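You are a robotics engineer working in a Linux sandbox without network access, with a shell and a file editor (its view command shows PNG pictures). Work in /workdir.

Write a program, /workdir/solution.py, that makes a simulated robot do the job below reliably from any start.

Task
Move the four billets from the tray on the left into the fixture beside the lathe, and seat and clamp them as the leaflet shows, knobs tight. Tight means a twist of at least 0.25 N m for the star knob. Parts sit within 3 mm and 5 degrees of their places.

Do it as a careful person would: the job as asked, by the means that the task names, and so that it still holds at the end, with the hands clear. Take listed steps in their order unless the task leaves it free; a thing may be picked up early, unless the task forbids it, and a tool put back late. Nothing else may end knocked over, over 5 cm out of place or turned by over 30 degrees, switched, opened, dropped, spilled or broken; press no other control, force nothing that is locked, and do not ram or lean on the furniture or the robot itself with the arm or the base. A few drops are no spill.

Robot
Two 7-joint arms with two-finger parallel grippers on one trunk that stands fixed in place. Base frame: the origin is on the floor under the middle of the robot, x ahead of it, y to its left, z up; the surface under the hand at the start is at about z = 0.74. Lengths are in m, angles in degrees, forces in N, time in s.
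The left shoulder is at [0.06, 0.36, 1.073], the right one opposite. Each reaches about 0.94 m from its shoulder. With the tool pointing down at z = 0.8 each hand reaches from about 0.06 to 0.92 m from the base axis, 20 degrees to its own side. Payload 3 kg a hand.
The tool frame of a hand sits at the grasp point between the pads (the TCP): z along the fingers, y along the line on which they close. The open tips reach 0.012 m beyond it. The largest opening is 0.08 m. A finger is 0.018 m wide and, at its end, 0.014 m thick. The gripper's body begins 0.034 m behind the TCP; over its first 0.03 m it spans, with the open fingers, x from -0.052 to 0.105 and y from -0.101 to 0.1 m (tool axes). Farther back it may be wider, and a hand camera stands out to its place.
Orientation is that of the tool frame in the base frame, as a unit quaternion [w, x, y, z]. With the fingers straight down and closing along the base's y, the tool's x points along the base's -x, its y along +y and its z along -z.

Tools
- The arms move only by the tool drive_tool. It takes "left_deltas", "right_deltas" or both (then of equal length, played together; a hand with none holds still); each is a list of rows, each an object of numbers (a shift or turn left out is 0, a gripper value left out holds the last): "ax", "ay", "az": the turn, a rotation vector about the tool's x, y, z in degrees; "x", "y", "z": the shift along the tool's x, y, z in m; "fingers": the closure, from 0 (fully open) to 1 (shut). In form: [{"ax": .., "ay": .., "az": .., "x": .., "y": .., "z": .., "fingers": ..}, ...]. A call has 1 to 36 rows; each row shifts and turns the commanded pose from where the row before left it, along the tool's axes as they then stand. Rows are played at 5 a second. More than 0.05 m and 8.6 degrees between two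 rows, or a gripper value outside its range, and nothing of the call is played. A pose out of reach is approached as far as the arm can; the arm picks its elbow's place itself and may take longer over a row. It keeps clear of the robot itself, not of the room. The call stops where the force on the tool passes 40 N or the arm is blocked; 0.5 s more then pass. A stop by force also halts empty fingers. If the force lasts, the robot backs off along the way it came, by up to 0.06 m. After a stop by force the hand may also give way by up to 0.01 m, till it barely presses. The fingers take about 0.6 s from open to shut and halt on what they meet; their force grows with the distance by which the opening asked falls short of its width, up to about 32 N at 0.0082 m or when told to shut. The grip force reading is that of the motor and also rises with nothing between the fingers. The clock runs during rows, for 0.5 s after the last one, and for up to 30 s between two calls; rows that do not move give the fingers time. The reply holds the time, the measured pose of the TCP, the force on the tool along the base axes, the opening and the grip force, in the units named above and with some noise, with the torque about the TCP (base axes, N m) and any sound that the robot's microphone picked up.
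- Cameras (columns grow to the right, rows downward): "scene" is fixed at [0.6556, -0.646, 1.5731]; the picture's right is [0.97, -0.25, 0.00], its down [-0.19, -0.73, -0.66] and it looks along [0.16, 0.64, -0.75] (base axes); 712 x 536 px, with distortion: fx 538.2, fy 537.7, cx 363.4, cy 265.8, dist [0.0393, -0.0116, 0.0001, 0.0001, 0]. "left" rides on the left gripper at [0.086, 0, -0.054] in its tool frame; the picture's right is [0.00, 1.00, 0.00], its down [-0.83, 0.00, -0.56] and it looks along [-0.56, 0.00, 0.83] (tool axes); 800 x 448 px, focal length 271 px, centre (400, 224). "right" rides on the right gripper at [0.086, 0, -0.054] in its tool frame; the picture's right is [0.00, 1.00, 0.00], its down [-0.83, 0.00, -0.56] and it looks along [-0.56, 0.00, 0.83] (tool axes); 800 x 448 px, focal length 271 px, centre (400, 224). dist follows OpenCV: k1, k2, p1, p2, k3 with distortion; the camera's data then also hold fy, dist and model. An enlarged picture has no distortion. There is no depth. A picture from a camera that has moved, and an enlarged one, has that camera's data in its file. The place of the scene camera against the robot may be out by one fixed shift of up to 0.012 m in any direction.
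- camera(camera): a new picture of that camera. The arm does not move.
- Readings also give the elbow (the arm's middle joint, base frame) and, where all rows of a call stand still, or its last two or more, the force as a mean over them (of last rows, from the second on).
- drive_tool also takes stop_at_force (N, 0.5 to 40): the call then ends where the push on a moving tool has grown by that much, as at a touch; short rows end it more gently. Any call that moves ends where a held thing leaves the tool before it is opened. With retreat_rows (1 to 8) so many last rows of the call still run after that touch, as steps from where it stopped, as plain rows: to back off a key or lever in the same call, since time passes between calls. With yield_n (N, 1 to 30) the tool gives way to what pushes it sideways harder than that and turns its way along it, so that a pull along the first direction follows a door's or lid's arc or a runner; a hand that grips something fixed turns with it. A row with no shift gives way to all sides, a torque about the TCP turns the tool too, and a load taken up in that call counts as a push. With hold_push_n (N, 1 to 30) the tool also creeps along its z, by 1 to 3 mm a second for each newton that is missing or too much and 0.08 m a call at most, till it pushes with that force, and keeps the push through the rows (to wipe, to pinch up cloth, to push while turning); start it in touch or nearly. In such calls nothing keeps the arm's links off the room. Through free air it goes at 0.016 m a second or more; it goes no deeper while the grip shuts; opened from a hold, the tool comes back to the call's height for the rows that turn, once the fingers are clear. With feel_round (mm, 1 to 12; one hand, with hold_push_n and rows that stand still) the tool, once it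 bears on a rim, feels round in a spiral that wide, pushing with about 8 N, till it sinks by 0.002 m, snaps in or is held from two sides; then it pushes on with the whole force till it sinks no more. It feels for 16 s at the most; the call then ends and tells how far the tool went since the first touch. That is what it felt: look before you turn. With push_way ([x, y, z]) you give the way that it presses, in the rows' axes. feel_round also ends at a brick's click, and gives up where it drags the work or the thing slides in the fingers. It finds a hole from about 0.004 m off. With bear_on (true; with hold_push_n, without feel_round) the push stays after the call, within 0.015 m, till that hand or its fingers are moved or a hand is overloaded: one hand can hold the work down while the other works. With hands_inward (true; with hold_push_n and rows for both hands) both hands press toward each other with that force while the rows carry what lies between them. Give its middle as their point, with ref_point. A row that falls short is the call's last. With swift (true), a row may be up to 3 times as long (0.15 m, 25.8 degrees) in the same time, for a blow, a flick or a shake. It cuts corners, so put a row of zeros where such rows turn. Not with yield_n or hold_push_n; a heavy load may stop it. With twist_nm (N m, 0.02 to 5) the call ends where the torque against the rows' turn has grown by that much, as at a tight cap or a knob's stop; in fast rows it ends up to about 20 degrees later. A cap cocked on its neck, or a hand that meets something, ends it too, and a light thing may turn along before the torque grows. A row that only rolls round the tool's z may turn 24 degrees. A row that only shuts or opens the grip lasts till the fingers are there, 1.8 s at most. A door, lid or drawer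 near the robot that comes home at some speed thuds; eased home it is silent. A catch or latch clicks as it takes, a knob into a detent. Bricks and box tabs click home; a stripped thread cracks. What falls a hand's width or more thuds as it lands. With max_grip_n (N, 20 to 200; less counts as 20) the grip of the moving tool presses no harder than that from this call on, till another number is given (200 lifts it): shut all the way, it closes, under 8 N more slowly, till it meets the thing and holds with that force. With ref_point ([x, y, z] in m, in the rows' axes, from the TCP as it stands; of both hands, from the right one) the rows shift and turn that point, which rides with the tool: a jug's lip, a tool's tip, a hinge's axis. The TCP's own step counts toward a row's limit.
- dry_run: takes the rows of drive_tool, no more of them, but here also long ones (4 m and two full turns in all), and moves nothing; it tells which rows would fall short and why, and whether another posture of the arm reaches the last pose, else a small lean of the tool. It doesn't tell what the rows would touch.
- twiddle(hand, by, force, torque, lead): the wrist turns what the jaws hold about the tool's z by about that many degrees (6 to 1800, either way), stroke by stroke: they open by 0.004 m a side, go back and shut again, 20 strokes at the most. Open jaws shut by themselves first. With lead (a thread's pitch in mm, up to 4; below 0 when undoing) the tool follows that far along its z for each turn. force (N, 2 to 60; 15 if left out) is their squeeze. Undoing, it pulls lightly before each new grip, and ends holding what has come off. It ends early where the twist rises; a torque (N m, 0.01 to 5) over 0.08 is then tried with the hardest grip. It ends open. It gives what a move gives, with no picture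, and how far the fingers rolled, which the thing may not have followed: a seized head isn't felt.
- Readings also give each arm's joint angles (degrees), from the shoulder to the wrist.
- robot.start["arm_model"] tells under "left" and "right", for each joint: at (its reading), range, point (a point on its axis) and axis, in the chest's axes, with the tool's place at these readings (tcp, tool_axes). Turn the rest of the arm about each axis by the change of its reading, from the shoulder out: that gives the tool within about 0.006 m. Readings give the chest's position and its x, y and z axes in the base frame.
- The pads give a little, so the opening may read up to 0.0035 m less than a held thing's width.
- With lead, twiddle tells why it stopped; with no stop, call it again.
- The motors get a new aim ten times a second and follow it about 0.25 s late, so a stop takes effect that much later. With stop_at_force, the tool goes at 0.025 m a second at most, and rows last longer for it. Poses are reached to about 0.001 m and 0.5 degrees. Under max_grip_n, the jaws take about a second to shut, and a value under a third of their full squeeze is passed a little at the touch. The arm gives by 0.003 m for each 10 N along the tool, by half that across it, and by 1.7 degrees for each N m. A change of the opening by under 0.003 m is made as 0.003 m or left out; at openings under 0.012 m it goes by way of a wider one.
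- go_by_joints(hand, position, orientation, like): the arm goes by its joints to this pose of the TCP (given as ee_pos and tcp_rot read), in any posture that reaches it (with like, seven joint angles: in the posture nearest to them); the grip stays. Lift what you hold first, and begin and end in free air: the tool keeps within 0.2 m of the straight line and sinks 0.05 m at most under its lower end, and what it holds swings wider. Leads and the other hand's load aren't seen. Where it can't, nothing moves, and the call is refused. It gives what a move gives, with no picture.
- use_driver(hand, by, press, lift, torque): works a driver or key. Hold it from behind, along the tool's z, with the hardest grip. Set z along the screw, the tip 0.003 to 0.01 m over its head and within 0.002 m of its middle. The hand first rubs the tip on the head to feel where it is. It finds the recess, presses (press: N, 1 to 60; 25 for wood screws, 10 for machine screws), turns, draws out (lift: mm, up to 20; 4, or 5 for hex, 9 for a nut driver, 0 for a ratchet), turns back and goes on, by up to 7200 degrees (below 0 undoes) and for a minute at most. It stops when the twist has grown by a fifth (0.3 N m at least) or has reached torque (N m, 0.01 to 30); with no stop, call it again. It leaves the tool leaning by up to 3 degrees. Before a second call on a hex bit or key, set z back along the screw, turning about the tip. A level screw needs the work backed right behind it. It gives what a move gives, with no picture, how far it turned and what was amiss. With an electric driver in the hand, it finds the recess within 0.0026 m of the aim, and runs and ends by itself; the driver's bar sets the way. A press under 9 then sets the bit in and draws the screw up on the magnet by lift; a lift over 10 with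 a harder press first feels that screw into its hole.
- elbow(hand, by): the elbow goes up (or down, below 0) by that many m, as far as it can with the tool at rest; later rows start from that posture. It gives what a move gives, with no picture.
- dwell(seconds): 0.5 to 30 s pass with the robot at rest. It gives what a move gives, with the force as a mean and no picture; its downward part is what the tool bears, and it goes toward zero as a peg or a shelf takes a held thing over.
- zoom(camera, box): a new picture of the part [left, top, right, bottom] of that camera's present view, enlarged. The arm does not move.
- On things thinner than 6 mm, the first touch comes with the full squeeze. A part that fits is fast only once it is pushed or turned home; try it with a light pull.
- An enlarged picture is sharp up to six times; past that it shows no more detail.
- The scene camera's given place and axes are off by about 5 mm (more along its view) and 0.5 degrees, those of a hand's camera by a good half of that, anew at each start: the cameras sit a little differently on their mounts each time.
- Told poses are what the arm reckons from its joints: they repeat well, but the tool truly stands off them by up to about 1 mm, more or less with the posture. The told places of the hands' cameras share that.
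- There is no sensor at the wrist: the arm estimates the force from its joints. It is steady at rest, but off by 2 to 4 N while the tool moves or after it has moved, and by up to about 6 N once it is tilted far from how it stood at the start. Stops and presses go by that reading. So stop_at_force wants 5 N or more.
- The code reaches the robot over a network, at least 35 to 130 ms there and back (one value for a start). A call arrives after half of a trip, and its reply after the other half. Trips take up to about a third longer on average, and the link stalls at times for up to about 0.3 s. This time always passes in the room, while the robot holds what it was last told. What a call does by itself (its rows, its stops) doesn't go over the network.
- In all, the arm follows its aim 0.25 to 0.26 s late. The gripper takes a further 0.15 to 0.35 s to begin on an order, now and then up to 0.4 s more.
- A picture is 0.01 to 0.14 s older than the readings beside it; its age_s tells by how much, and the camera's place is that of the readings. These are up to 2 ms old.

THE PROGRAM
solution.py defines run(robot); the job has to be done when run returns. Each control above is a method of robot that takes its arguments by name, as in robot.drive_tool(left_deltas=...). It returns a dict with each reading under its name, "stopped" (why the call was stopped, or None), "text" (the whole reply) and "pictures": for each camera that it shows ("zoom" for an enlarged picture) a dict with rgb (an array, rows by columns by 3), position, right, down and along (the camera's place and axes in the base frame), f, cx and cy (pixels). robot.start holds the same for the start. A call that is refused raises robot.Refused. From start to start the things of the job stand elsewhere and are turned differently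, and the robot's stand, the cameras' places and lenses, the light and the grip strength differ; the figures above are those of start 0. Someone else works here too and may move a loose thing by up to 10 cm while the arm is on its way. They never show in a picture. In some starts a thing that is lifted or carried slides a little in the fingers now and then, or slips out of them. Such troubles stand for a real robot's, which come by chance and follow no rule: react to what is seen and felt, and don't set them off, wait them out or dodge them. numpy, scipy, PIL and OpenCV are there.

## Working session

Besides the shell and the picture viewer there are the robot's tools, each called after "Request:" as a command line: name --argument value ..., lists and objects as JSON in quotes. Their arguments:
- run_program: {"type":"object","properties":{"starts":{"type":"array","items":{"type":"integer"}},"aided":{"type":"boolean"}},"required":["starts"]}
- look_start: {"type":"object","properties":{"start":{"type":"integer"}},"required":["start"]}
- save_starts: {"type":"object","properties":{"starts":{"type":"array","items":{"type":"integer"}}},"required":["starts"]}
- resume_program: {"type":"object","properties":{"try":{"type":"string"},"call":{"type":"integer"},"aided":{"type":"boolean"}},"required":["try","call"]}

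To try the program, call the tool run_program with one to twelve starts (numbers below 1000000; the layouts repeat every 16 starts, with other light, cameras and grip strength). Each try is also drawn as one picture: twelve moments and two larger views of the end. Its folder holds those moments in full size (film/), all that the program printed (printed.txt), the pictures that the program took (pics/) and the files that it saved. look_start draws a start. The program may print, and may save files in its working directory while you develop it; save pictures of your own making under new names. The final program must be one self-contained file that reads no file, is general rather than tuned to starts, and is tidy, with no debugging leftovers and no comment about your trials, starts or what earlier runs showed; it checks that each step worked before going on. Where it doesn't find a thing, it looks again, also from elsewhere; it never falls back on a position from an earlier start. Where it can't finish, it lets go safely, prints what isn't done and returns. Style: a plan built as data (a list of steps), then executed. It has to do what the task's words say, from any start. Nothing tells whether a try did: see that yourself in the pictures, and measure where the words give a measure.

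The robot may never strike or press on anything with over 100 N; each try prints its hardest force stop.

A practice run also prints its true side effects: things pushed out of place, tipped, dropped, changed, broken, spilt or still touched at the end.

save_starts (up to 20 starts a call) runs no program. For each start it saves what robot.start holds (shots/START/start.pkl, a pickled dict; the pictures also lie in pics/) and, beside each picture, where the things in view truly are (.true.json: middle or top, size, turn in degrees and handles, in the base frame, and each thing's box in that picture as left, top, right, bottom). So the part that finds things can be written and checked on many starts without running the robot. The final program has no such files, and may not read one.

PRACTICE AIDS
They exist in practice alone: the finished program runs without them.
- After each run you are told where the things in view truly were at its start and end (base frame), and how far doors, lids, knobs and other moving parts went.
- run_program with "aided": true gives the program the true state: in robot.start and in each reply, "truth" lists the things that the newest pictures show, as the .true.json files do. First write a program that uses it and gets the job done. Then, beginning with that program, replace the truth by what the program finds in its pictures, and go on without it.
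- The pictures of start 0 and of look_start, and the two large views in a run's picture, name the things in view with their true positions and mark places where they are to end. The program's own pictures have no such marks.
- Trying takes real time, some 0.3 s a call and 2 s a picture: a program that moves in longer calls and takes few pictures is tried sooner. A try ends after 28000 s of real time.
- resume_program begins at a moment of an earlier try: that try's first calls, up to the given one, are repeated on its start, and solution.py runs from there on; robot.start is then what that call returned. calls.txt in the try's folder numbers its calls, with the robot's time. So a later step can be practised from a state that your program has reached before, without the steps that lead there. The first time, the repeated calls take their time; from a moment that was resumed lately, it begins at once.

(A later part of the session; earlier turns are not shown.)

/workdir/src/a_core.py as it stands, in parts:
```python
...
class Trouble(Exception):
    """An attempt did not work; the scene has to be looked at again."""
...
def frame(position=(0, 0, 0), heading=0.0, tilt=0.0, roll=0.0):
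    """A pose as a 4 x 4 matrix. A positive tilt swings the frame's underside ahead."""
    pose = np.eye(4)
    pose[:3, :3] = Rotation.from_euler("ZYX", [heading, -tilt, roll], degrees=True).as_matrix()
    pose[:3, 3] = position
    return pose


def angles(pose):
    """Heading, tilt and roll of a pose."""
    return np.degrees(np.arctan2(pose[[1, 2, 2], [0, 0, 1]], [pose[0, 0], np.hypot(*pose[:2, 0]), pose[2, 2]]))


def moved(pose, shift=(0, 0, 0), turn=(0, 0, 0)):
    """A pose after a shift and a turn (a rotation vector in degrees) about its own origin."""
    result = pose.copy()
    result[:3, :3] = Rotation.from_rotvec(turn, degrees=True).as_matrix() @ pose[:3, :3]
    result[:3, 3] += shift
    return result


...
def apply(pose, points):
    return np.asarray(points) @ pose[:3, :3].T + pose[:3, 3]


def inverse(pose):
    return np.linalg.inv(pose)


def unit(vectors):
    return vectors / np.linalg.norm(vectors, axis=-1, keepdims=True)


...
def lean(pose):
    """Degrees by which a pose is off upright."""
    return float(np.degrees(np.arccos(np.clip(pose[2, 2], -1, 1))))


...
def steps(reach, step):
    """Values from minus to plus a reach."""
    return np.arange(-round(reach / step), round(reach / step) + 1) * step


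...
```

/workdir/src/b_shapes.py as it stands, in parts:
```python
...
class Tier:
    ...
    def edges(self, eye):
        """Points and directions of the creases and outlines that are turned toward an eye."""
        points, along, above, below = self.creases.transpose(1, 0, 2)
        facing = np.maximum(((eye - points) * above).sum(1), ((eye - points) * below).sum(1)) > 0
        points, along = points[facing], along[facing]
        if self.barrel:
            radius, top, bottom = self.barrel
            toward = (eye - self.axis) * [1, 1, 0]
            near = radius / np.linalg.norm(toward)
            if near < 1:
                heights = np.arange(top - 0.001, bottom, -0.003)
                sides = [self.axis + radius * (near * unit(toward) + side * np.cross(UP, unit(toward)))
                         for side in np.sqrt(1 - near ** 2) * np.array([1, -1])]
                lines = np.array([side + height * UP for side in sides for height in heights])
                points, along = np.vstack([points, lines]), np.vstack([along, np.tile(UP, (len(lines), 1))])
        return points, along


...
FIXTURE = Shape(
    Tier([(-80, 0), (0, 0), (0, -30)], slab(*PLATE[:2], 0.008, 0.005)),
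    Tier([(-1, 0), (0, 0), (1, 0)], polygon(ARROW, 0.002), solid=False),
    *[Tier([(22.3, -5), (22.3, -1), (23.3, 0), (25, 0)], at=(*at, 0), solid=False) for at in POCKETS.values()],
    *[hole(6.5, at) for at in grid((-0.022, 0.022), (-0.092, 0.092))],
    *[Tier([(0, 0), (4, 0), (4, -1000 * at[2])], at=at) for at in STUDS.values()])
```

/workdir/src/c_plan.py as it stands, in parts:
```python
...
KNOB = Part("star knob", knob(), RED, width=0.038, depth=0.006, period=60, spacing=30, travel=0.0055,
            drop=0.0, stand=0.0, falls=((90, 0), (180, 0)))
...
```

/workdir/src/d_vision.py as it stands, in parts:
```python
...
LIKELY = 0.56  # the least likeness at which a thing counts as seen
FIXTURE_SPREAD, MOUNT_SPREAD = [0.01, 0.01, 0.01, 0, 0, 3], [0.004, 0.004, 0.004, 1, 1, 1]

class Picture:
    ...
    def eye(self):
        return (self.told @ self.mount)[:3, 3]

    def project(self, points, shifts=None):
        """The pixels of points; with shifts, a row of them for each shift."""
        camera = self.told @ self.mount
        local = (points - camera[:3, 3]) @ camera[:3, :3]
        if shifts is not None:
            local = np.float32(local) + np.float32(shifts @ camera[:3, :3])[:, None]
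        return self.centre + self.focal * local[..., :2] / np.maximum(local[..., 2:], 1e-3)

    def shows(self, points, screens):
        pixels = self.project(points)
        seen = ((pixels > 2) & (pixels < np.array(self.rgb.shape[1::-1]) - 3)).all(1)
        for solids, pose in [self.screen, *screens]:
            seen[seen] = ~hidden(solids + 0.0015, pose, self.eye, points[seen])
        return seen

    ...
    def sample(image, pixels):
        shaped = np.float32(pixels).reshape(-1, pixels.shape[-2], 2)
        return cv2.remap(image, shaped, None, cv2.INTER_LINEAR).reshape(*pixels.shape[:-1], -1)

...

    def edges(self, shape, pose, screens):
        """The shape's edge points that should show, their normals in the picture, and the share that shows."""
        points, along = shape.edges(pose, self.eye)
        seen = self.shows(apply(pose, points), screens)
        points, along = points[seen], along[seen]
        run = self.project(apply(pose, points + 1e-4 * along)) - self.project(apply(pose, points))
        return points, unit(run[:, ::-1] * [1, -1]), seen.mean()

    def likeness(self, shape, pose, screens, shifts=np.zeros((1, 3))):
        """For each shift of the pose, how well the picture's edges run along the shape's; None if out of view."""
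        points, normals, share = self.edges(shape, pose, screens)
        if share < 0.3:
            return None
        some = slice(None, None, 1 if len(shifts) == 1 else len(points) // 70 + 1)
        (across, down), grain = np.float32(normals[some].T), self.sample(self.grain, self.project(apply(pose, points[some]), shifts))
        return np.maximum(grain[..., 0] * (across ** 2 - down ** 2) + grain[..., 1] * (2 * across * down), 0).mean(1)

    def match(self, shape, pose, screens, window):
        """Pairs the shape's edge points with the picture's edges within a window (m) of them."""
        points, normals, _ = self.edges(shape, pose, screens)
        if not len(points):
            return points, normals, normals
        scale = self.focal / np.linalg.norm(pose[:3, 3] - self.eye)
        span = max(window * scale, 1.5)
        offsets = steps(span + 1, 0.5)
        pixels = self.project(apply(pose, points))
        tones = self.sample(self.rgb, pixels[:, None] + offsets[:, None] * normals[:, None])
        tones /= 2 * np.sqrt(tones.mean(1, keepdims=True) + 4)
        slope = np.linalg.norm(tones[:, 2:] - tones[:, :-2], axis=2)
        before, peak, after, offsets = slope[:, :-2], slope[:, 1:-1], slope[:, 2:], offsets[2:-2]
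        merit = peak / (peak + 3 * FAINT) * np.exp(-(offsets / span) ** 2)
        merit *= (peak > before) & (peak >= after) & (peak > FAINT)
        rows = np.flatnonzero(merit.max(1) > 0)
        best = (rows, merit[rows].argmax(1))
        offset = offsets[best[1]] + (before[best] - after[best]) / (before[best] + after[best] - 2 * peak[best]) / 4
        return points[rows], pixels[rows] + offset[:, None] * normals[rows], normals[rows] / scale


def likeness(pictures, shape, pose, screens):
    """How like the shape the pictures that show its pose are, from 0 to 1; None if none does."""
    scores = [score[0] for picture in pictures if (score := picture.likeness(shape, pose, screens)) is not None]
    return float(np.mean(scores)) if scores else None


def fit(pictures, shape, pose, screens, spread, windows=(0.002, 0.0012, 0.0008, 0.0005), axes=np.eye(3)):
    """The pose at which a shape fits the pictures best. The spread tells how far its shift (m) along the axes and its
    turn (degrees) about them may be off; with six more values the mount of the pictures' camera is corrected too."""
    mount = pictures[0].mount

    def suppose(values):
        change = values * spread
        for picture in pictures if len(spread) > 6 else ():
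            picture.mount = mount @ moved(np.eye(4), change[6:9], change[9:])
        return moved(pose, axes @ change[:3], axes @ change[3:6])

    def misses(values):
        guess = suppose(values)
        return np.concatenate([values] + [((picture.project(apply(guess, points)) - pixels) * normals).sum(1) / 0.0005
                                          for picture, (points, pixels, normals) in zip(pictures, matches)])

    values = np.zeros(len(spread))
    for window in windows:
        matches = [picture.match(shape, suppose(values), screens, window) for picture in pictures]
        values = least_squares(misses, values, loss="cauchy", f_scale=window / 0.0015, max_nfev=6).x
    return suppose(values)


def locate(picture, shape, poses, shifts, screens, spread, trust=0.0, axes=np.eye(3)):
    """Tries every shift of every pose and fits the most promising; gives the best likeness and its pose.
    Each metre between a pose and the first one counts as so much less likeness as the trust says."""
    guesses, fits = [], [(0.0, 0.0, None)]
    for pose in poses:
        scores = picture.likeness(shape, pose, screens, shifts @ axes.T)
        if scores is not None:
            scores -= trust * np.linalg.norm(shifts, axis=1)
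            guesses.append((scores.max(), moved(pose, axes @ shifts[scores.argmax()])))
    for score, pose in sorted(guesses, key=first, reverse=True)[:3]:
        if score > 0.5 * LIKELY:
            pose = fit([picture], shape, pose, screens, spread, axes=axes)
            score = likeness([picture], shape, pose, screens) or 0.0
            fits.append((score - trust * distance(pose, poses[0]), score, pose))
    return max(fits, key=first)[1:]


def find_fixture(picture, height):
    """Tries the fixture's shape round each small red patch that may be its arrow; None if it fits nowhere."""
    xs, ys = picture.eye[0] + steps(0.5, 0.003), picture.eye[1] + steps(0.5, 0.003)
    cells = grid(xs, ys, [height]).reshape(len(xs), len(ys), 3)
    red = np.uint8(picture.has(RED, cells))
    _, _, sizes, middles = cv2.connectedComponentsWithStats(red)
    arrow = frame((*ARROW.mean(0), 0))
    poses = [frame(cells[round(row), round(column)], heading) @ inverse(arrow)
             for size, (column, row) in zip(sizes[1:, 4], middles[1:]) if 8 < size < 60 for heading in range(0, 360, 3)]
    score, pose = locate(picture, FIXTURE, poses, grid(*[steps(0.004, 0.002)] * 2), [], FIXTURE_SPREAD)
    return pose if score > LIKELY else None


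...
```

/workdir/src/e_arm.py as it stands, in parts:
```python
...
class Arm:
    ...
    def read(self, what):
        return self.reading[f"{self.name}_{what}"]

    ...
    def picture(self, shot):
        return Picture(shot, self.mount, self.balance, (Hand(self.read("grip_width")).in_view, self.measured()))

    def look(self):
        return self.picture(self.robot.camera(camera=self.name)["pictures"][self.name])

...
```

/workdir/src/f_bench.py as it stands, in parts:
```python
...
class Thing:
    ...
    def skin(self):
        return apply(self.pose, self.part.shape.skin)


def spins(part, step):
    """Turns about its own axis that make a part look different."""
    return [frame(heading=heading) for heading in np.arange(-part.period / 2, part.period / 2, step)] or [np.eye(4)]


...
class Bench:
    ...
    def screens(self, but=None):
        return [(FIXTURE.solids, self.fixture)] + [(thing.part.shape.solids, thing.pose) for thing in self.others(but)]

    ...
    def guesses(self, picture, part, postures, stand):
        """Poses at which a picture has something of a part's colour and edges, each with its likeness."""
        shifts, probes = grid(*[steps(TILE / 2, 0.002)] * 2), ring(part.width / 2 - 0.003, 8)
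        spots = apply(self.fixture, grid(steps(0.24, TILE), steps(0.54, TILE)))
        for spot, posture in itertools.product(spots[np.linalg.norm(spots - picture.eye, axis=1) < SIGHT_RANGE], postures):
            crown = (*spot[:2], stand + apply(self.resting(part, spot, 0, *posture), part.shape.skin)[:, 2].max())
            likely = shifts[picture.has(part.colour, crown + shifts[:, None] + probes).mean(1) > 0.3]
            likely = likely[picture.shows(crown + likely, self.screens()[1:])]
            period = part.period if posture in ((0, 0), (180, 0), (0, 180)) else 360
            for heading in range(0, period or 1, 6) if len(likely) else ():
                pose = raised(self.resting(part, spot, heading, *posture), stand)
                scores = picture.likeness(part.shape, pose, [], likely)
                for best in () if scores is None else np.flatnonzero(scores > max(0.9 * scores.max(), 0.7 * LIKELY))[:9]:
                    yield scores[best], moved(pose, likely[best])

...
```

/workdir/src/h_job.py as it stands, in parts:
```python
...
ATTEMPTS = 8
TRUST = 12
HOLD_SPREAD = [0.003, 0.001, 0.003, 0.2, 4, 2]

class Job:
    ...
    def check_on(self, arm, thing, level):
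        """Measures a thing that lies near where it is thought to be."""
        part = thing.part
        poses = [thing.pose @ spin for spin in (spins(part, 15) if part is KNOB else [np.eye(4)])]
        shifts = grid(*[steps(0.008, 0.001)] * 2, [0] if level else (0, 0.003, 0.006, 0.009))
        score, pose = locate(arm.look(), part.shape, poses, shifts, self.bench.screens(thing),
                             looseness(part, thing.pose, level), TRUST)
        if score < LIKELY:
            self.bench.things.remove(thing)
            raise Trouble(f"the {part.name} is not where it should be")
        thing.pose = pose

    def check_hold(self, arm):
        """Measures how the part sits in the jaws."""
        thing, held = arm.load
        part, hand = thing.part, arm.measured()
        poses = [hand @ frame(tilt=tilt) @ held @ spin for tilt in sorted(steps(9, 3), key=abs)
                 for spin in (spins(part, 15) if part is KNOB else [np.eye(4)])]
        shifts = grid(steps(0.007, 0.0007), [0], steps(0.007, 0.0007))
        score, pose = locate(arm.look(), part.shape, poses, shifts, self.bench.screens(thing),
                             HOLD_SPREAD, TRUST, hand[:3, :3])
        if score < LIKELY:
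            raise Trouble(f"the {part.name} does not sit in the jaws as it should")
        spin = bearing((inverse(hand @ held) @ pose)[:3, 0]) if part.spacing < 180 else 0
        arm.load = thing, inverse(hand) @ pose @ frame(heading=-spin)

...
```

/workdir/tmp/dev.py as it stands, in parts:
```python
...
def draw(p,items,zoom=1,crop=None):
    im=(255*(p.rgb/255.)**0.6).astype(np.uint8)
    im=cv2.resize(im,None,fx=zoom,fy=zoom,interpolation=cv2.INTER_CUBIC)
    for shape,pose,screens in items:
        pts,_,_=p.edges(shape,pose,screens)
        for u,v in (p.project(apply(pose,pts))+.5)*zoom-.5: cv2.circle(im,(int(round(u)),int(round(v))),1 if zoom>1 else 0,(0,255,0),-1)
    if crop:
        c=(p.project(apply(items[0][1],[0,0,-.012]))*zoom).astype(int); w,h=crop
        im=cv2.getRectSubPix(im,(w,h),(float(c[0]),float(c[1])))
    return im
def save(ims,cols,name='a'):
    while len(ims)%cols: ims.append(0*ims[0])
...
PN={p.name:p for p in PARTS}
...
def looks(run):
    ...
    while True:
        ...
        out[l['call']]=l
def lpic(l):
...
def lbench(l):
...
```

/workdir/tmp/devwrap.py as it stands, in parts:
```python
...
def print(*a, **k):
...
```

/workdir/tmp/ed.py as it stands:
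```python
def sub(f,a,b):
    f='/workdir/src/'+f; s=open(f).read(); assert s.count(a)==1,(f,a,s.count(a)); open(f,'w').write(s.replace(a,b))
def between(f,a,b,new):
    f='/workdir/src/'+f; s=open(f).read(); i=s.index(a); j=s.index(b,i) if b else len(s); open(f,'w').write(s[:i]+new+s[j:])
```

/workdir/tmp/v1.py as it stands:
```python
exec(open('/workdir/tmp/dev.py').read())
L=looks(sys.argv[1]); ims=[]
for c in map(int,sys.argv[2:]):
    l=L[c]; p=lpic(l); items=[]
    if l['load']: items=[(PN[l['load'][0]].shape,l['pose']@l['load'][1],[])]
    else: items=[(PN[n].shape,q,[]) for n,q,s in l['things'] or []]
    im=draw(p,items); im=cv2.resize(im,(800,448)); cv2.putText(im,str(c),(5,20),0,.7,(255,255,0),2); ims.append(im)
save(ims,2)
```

```bash
cd /workdir && ls -l --time-style=full-iso runs/022_start3/pics/*.png | awk '{print $7,$9}' | sed 's/\.[0-9]* .*pics\// /' | tr '\n' ';' | cut -c1-900; echo; ls -l --time-style=full-iso runs/022_start3 runs/022_start9 | awk '{print $7,$9,$5}'; ps aux --sort=-%cpu | head -8 | cut -c1-200; nproc
```

```text
00:00:00 000_left.png;00:00:00 000_right.png;00:00:00 000_scene.png;00:00:00 005_right.png;00:00:00 007_right.png;00:00:00 010_right.png;00:00:00 012_right.png;00:00:00 015_right.png;00:00:00 019_right.png;00:00:00 022_right.png;00:00:00 030_left.png;00:00:00 034_left.png;00:00:00 037_left.png;00:00:00 041_left.png;00:00:00 044_left.png;00:00:00 049_left.png;00:00:00 052_left.png;00:00:00 057_left.png;00:00:00 072_left.png;00:00:00 093_left.png;00:00:00 099_left.png;00:00:00 114_left.png;00:00:00 127_left.png;00:00:00 135_right.png;00:00:00 149_right.png;00:00:00 165_right.png;00:00:00 172_left.png;00:00:00 186_left.png;00:00:00 202_left.png;00:00:00 207_left.png;00:00:00 219_left.png;00:00:00 264_left.png;00:00:00 268_left.png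;00:00:00 279_left.png;00:00:00 299_left.png;00:00:00 304_left.png;00:00:00 316_left.png;00:00:00 330_right.png;00:00:00 344_right.png;00:00:00 363_right.png;00:00

  
  
00:00:00.000000000 calls.txt 12028
05:18:30.892599763 chart.pkl 690908
05:49:29.571113859 film 4096
00:00:00.000000000 film.png 1410528
05:48:54.579112580 looks.pkl 25144034
05:48:54.515149377 pics 4096
05:48:59.075112744 printed.txt 39
05:17:14.998521637 solution.py 60675
05:48:54.651112582 trace.txt 11265
  
  
  
00:00:00.000000000 calls.txt 9314
05:34:02.139079962 chart.pkl 691196
05:34:49.819081704 film 4096
00:00:00.000000000 film.png 1428891
05:34:01.911079953 looks.pkl 30185872
05:34:01.852384864 pics 4096
05:34:10.179128547 printed.txt 1620
05:17:15.544221804 solution.py 60675
05:34:02.423079972 trace.txt 14797
USER       PID %CPU %MEM    VSZ   RSS TTY      STAT START   TIME COMMAND
root      3295  0.4  0.0      0     0 ?        I    05:48   0:00 [kworker/0:2-virtio_vsock]
root      3305  0.3  0.0      0     0 ?        I    05:49   0:00 [kworker/1:0-virtio_vsock]
root         1  0.3  0.3  65064 12980 ?        S<Ll 03:07   0:31 /process_api --firecracker-init --addr 0.0.0.0:2024 --max-ws-buffer-size 32768 --block-local-connections --log-vsock-port 5002 --contro
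root      3296  0.1  0.0      0     0 ?        I    05:49   0:00 [kdamond.0]
root      3282  0.0  0.0      0     0 ?        I    05:26   0:00 [kworker/0:0-cgroup_pidlist_destroy]
root       444  0.0  0.0   5544  1072 ?        Sl   03:07   0:01 line_io_tools/binary_backend --uid 1000 --gid 1000 --startup-timeout 60 --env {"AWS_CA_BUNDLE": "/etc/ssl/certs/ca-certificates.crt", "
2
```

```bash
cd /workdir && python tmp/v1.py 022_start3 188 343 && cp tmp/a.png tmp/b.png && python tmp/v1.py 022_start9 191 282 103 59 && python -c "
import cv2,numpy as np
cv2.imwrite('/workdir/tmp/a.png',np.vstack([cv2.imread('/workdir/tmp/b.png'),cv2.imread('/workdir/tmp/a.png')]))"
```

```text
(no output)
```

View /workdir/tmp/a.png

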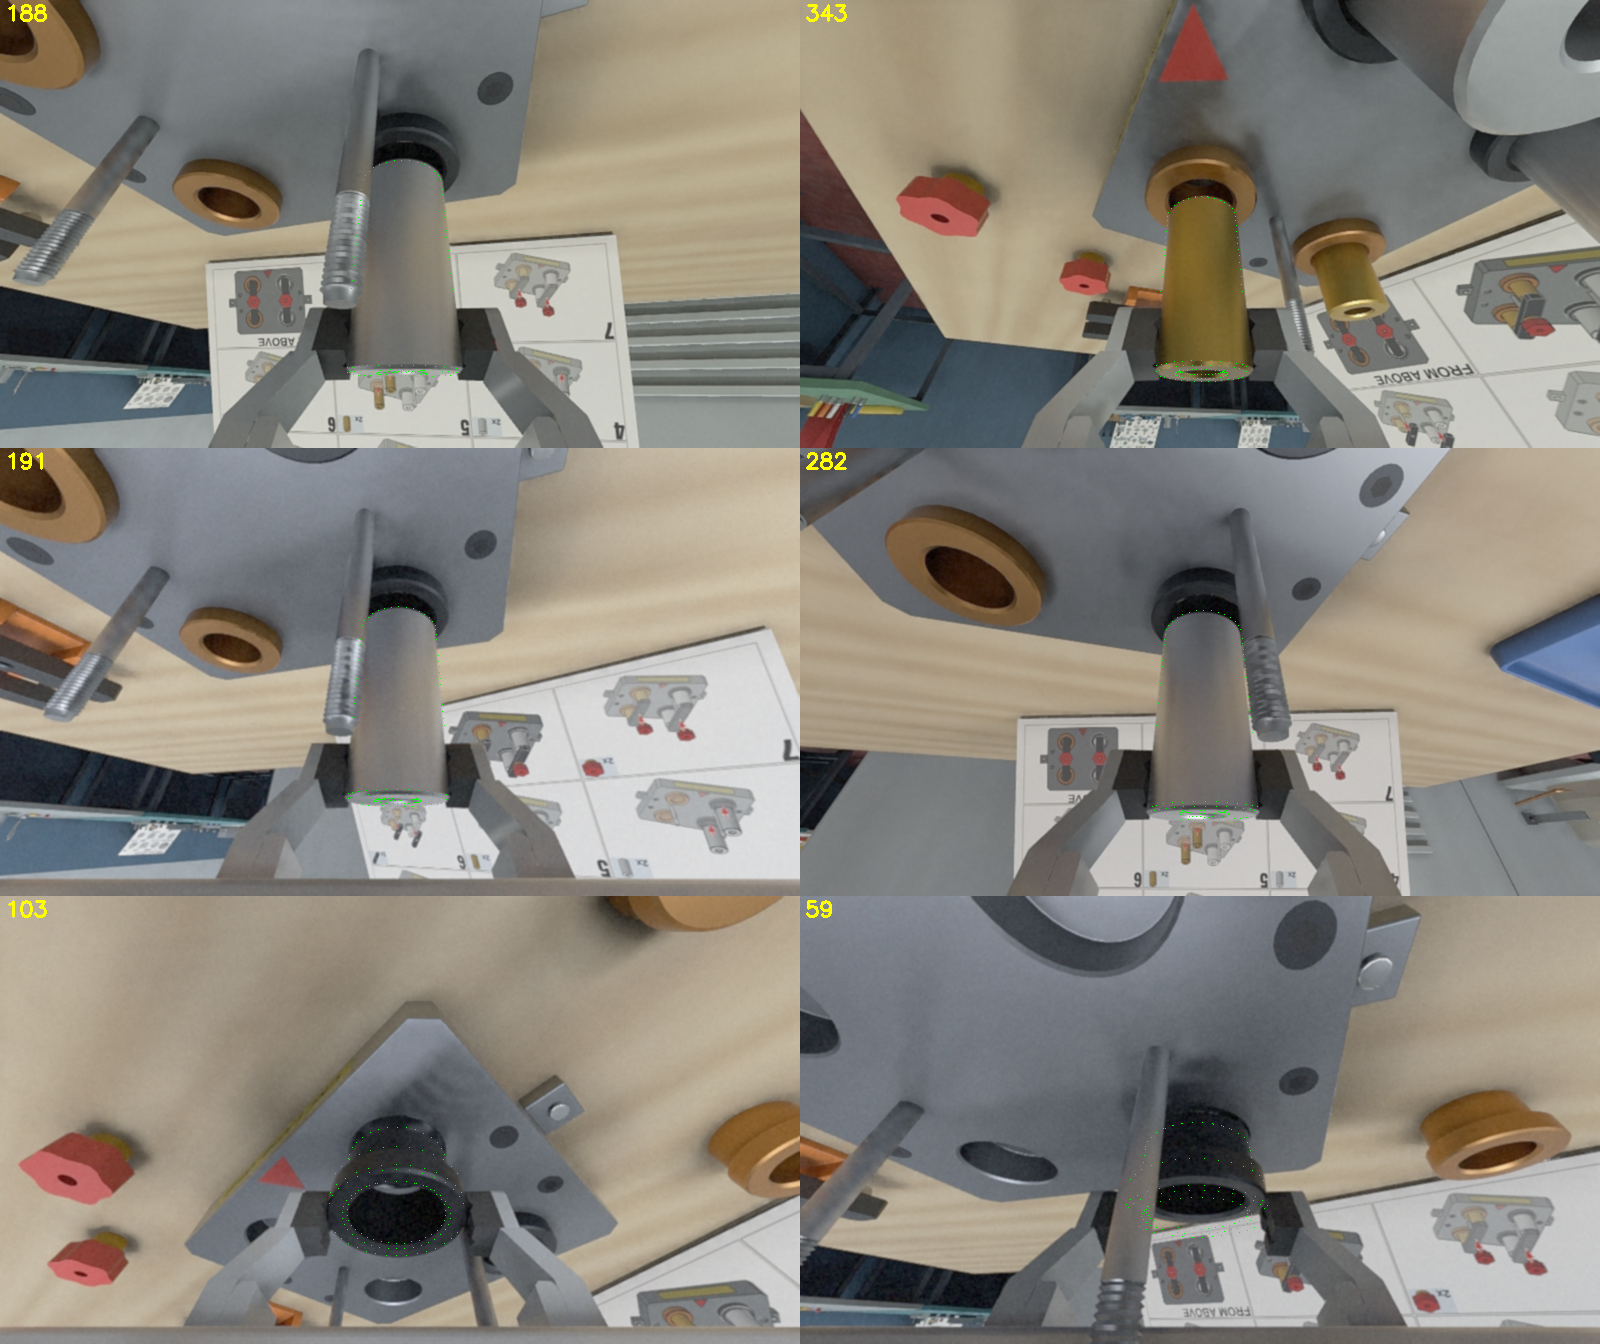

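```bash
cd /workdir
python - <<'EOF'
exec(open('/workdir/tmp/ed.py').read())
between('d_vision.py','    def edges(self, shape','    def match','''    def edges(self, shape, pose, screens):
        """The shape's edge points that should show, one to a patch of pixels, and their normals in the picture."""
        points, along = shape.edges(pose, self.eye)
        seen = self.shows(apply(pose, points), screens)
        points, along = points[seen & (seen.mean() > 0.3)], along[seen & (seen.mean() > 0.3)]
        pixels = self.project(apply(pose, points))
        run = self.project(apply(pose, points + 1e-4 * along)) - pixels
        patch = self.focal * PATCH / np.linalg.norm(pose[:3, 3] - self.eye)
        _, apart = np.unique(pixels // patch @ [1, 10000], return_index=True)
        return points[apart], unit(run[apart, ::-1] * [1, -1])

    def agreement(self, shape, pose, screens, shifts=np.zeros((1, 3)), most=1000):
        """For each shift of the pose, from 0 to 1, how well the picture's edges run along the shape's at each point."""
        points, normals = self.edges(shape, pose, screens)
        if not len(points):
            return None
        some = slice(None, None, len(points) // most + 1)
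        grain = self.sample(self.grain, self.project(apply(pose, points[some]), shifts))
        across, down = np.float32(normals[some].T)
        return np.maximum(grain[..., 0] * (across ** 2 - down ** 2) + grain[..., 1] * (2 * across * down), 0)

''')
sub('d_vision.py','points, normals, _ = self.edges(shape, pose, screens)','points, normals = self.edges(shape, pose, screens)')
sub('d_vision.py','''    scores = [score[0] for picture in pictures if (score := picture.likeness(shape, pose, screens)) is not None]''','''    scores = [each.mean() for picture in pictures if (each := picture.agreement(shape, pose, screens)) is not None]''')
between('d_vision.py','def locate(','def find_fixture','''def locate(picture, shape, poses, shifts, screens, spread, axes=np.eye(3)):
    """Tries every shift of every pose and fits the most promising; gives the likeness and the pose
    of the one that explains the most edges."""
    def best_shift(pose, shifts):
        each = picture.agreement(shape, pose, screens, shifts)
        evidence = [-np.inf] if each is None else (each - CHANCE).sum(1)
        return max(evidence), moved(pose, shifts[np.argmax(evidence)])

    guesses = sorted((best_shift(pose, shifts @ axes.T) for pose in poses), key=first, reverse=True)[:3]
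    fits = [best_shift(fit([picture], shape, pose, screens, spread, axes=axes), np.zeros((1, 3))) for _, pose in guesses]
    _, pose = max(fits, key=first, default=(0, np.eye(4)))
    return likeness([picture], shape, pose, screens) or 0.0, pose


''')
sub('d_vision.py','FIXTURE_SPREAD, MOUNT','''CHANCE = 0.35  # the likeness that wrong poses get by chance
PATCH = 0.0015
FIXTURE_SPREAD, MOUNT''')
sub('f_bench.py','''                scores = picture.likeness(part.shape, pose, [], likely)
                for best in () if scores is None else np.flatnonzero''','''                each = picture.agreement(part.shape, pose, [], likely, most=70)
                scores = np.zeros(1) if each is None else each.mean(1)
                for best in np.flatnonzero''')
sub('h_job.py','thing.pose, level), TRUST)','thing.pose, level))')
sub('h_job.py','HOLD_SPREAD, TRUST, ','HOLD_SPREAD, ')
sub('h_job.py','TRUST = 12\n','')
sub('b_shapes.py','bottom, -0.003)','bottom, -0.002)')
EOF
sed -i 's/pts,_,_=p.edges/pts,_=p.edges/' tmp/dev.py
cat > tmp/t11.py <<'EOF'
# replay all hold checks
exec(open('/workdir/tmp/dev.py').read())
class A: pass
for run in sys.argv[1:]:
    L=looks(run)
    for c,l in L.items():
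        if not l['load']: continue
        p=lpic(l); part=PN[l['load'][0]]; held=l['load'][1]; hand=l['pose']
        b=lbench(l)
        # the held thing is the loose one of its kind that is no longer on the bench
        ts=[t for t in l['truth'] if t['name']==part.name]
        cand=[t for t in b.things if t.part is part and not t.seated]
        thing=max(cand,key=lambda t:min(np.linalg.norm(t.pose[:2,3]-x['centre'][:2]) for x in ts))
        arm=A(); arm.load=(thing,held); arm.measured=lambda:hand; arm.look=lambda:p; arm.fixture=l['fixture']
        job=Job.__new__(Job); job.bench=b
        t0=time.time()
        try: job.check_hold(arm); ok=''
        except Trouble as e: ok='TROUBLE'
        h=arm.load[1]; pose=hand@h
        cen=apply(pose,(part.shape.skin.min(0)+part.shape.skin.max(0))/2); t=min(ts,key=lambda t:np.linalg.norm(t['centre']-cen))
        loc=fit([p],FIXTURE,l['fixture'],b.screens(thing)[1:]+[(part.shape.solids,pose)],[.002,.002,.002,0,0,0])
        print(run[-6:],c,l['hand'][0],part.name[:12],f"tilt {angles(hand)[1]:.0f} like {likeness([p],part.shape,pose,b.screens(thing)):.2f}",'shift',((h-held)[:3,3]*1000).round(1),'turn',Rotation.from_matrix((h@inverse(held))[:3,:3]).as_rotvec(degrees=True).round(1),'err',((cen-t['centre'])*1000).round(1),t['tilt'],'loc',((loc-l['fixture'])[:3,3]*1000).round(1),ok,f'{time.time()-t0:.1f}s')
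EOF
python tmp/t11.py 022_start3 022_start9
```

```text
start3 58 l black seat b tilt 18 like 0.77 shift [0.3 0.6 0.6] turn [-0.2 -0.   0.1] err [-0.1 -0.4  1.5] 1 loc [-0.1  0.9  0.7]  0.2s
start3 94 l black seat b tilt -0 like 0.73 shift [-0.3  1.1 -0.1] turn [ 0.  -0.1 -0. ] err [ 0.7 -0.9  1.5] 0 loc [0.2 0.1 0.4]  0.2s
start3 125 r bronze seat  tilt 8 like 0.77 shift [ 1.2 -0.4  0.5] turn [ 0.4  0.4 -0. ] err [ 0.4 -0.2 -0.8] 0 loc [-0.2 -0.3  0.8]  0.1s
start3 158 l bronze seat  tilt 28 like 0.75 shift [-0.4  0.6  0.6] turn [-0.1  0.1  0. ] err [ 0.5 -0.7  1.6] 0 loc [-0.2  0.4  0.4]  0.2s
start3 188 l long alumini tilt 24 like 0.86 shift [ 3.8  1.7 -3.5] turn [-0.8  4.1  0.3] err [3.4 0.1 0.6] 0 loc [-0.5  0.8  1. ]  0.2s
start3 245 l long alumini tilt 6 like 0.75 shift [-0.   0.7 -0.2] turn [-0.2  0.4  0. ] err [ 1.  -0.6  0.9] 0 loc [0.1 0.1 0.3]  0.2s
start3 279 l short brass  tilt -0 like 0.81 shift [-0.4  1.1 -0.1] turn [-0.1  0.1  0. ] err [ 1.9 -0.7  1.6] 0 loc [0. 0. 0.]  0.1s
start3 305 r short brass  tilt 14 like 0.81 shift [ 1.4 -0.5  0.2] turn [ 0.1  0.3 -0. ] err [ 0.8  0.3 -0.9] 0 loc [ 0.  -0.2  0.9]  0.2s
start3 343 l short brass  tilt 18 like 0.79 shift [ 0.2  0.9 -0.1] turn [-0.2  0.5  0.1] err [ 0.3 -0.3  1. ] 0 loc [0. 0. 0.]  0.1s
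start3 406 r strap clamp tilt 14 like 0.86 shift [ 0.1 -0.4 -0.1] turn [ 0.   0.1 -0. ] err [ 0.5  0.3 -0.9] 0 loc [-0.2 -0.4  0.4]  0.2s
start3 442 r strap clamp tilt 26 like 0.67 shift [ 0.3 -0.5 -0.7] turn [0.  0.3 0.1] err [ 1.1  0.6 -0.3] 0 loc [-0.3 -0.4  0.7]  0.2s
start3 477 r star knob tilt 2 like 0.80 shift [ 1.  -0.6  0.2] turn [-0.   0.4  0. ] err [ 0.2  0.3 -1. ] 0 loc [0. 0. 0.]  0.2s
start3 516 r star knob tilt -0 like 0.82 shift [ 0.4 -0.7 -0.8] turn [-0.  -0.1  0. ] err [ 0.7  0.9 -1.2] 1 loc [0.1 0.1 0.1]  0.2s
start9 59 l black seat b tilt 18 like 0.72 shift [-1.1  0.  -5.4] turn [-0.3  1.4  0.1] err [ 1.8 -0.6  0.4] 1 loc [0.5 0.3 1.4]  0.2s
start9 103 l black seat b tilt 0 like 0.61 shift [0.5 0.3 0.6] turn [-0.   0.4 -0. ] err [ 1.  -0.9  0.6] 0 loc [ 0.5 -0.1  1. ]  0.2s
start9 132 r bronze seat  tilt 16 like 0.73 shift [ 0.9 -0.5  0.2] turn [-0.3  0.2  0.1] err [ 0.3 -0.1  0.8] 0 loc [-0.4  0.1  1.7]  0.1s
start9 161 l bronze seat  tilt -44 like 0.90 shift [-0.3  0.8  0.5] turn [-0.   1.4 -0. ] err [ 0.3 -0.8  0.5] 0 loc [-0.7 -0.   0.5]  0.2s
start9 191 l long alumini tilt 24 like 0.74 shift [ 0.8 -0.1 -0.4] turn [-0.2  0.3  0.1] err [ 0.7 -0.7  0.8] 0 loc [0.2 0.  0.3]  0.2s
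start9 248 l long alumini tilt 24 like 0.76 shift [-0.2 -0.2  0. ] turn [-0.   0.5  0. ] err [ 0.6 -0.1  1.5] 0 loc [-0.   0.1  0.4]  0.2s
start9 282 r long alumini tilt 22 like 0.83 shift [ 7.3 -1.7 -4.3] turn [ 0.8  6.5 -0.4] err [ 3.1 -0.4 -0.6] 0 loc [-0.6  0.   1.4]  0.2s
start9 314 r long alumini tilt 32 like 0.80 shift [ 0.1 -0.6  1.9] turn [-0.8 -9.1  0.2] err [-0.1 -0.6  0.7] 10 loc [0.4 0.4 0.2]  0.2s
```

```bash
cd /workdir && python - <<'EOF'
exec(open('/workdir/tmp/ed.py').read())
sub('d_vision.py','least_squares(misses, values, loss=','least_squares(misses, values, bounds=(-1, 1), loss=')
between('h_job.py','        poses = [hand @ frame(tilt=tilt) @ held @ spin','        if score < LIKELY:\n            raise Trouble(f"the {part.name} does not sit','''        poses = [hand @ frame(tilt=tilt) @ held @ spin for tilt in steps(12, 3)
                 for spin in (spins(part, 15) if part is KNOB else [np.eye(4)])]
        slides = np.arange(-0.004, 0.012, 0.0005)[:, None] * -hand[2, :3]
        score, pose = locate(arm.look(), part.shape, poses, slides, self.bench.screens(thing), HOLD_SPREAD, hand[:3, :3])
''')
sub('h_job.py','HOLD_SPREAD = [0.003, 0.001, 0.003, 0.2, 4, 2]','HOLD_SPREAD = [0.0025, 0.0018, 0.002, 0.5, 3, 3]')
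EOF
python tmp/t11.py 022_start3 022_start9
```

```text
start3 58 l black seat b tilt 18 like 0.77 shift [0.3 0.6 0.6] turn [-0.2 -0.   0.1] err [-0.1 -0.4  1.5] 1 loc [-0.1  0.9  0.7]  0.1s
start3 94 l black seat b tilt -0 like 0.73 shift [-0.3  1.1 -0.1] turn [ 0.  -0.1 -0. ] err [ 0.7 -0.8  1.5] 0 loc [0.2 0.1 0.4]  0.1s
start3 125 r bronze seat  tilt 8 like 0.77 shift [ 1.4 -0.5  0.4] turn [ 0.4 -0.  -0.1] err [ 0.7 -0.2 -0.9] 0 loc [-0.2 -0.3  0.8]  0.1s
start3 158 l bronze seat  tilt 28 like 0.75 shift [-0.4  0.6  0.6] turn [-0.1  0.1  0. ] err [ 0.5 -0.7  1.6] 0 loc [-0.2  0.4  0.4]  0.2s
start3 188 l long alumini tilt 24 like 0.78 shift [-0.2  0.8 -0.3] turn [-0.2  0.3  0.1] err [1.  0.3 1.8] 0 loc [-0.5  0.8  1. ]  0.1s
start3 245 l long alumini tilt 6 like 0.75 shift [-0.   0.8 -0.2] turn [-0.2  0.4  0. ] err [ 1.  -0.6  0.9] 0 loc [0.1 0.1 0.3]  0.2s
start3 279 l short brass  tilt -0 like 0.81 shift [-0.4  1.1 -0.1] turn [-0.2  0.1  0. ] err [ 1.9 -0.8  1.6] 0 loc [0. 0. 0.]  0.1s
start3 305 r short brass  tilt 14 like 0.81 shift [ 1.5 -0.5  0.2] turn [ 0.1 -0.  -0. ] err [ 1.   0.3 -0.9] 0 loc [ 0.  -0.2  0.9]  0.2s
start3 343 l short brass  tilt 18 like 0.79 shift [-0.2  0.9  0.1] turn [-0.2 -0.   0.1] err [ 0.2 -0.1  1.1] 0 loc [0. 0. 0.]  0.1s
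start3 406 r strap clamp tilt 14 like 0.85 shift [ 0.1 -0.4 -0. ] turn [ 0.   0.1 -0. ] err [ 0.5  0.3 -0.9] 0 loc [-0.2 -0.4  0.4]  0.1s
start3 442 r strap clamp tilt 26 like 0.68 shift [ 0.2 -0.5 -0.7] turn [0.1 0.3 0.1] err [ 1.1  0.6 -0.3] 0 loc [-0.3 -0.4  0.7]  0.1s
start3 477 r star knob tilt 2 like 0.80 shift [ 1.  -0.6  0.2] turn [-0.1  0.3  0. ] err [ 0.2  0.3 -1. ] 0 loc [0. 0. 0.]  0.2s
start3 516 r star knob tilt -0 like 0.82 shift [ 0.4 -0.6 -0.8] turn [-0.2 -0.1 -0. ] err [ 0.7  0.9 -1.2] 1 loc [0.1 0.1 0.1]  0.2s
start9 59 l black seat b tilt 18 like 0.72 shift [-1.2  0.  -5.3] turn [-0.3  1.4  0.1] err [ 1.7 -0.6  0.5] 1 loc [0.5 0.3 1.5]  0.1s
start9 103 l black seat b tilt 0 like 0.61 shift [0.4 0.3 0.6] turn [-0.1  0.4 -0. ] err [ 0.9 -0.9  0.6] 0 loc [ 0.5 -0.1  1. ]  0.2s
start9 132 r bronze seat  tilt 16 like 0.73 shift [ 0.9 -0.5  0.2] turn [-0.3  0.2  0.1] err [ 0.2 -0.1  0.9] 0 loc [-0.4  0.1  1.7]  0.1s
start9 161 l bronze seat  tilt -44 like 0.90 shift [-0.3  0.8  0.4] turn [-0.   0.9 -0. ] err [ 0.2 -0.8  0.5] 0 loc [-0.7 -0.   0.5]  0.1s
start9 191 l long alumini tilt 24 like 0.72 shift [ 0.7 -0.1 -0.3] turn [-0.2  0.2  0.1] err [ 0.6 -0.7  0.8] 0 loc [0.1 0.  0.3]  0.2s
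start9 248 l long alumini tilt 24 like 0.76 shift [-0.2 -0.2  0. ] turn [-0.   0.5  0. ] err [ 0.6 -0.1  1.5] 0 loc [-0.1  0.1  0.4]  0.2s
start9 282 r long alumini tilt 22 like 0.77 shift [ 1.  -0.5  0.3] turn [-0.1  0.3  0.1] err [-0.4 -0.8  1. ] 0 loc [-0.6  0.   1.4]  0.2s
start9 314 r long alumini tilt 32 like 0.79 shift [ 0.1 -0.6  1.9] turn [-0.8 -9.1  0.2] err [-0.1 -0.6  0.7] 10 loc [0.4 0.4 0.2]  0.1s
```

```bash
cd /workdir && cat > tmp/v3.py <<'EOF'
exec(open('/workdir/tmp/dev.py').read())
L=looks('022_start9'); ims=[]
for c,l in L.items():
    if c<355: continue
    p=lpic(l); t=[q for n,q,s in l['things'] if 'alu' in n and not s][0]
    u=p.project(apply(t,[0,0,-.037]))
    im=cv2.getRectSubPix((255*(p.rgb/255)**.7).astype(np.uint8),(130,110),tuple(map(float,u))); ims.append(cv2.resize(im,None,fx=3,fy=3,interpolation=cv2.INTER_CUBIC))
print(t[:3,3],angles(t),lean(t),t[:3,2])
save(ims[:8],4)
EOF
python tmp/v3.py
```

```text
[0.69 0.19 0.76] [-108.17   89.86  -76.56] 89.96723881967058 [ 1.   -0.08  0.  ]
```

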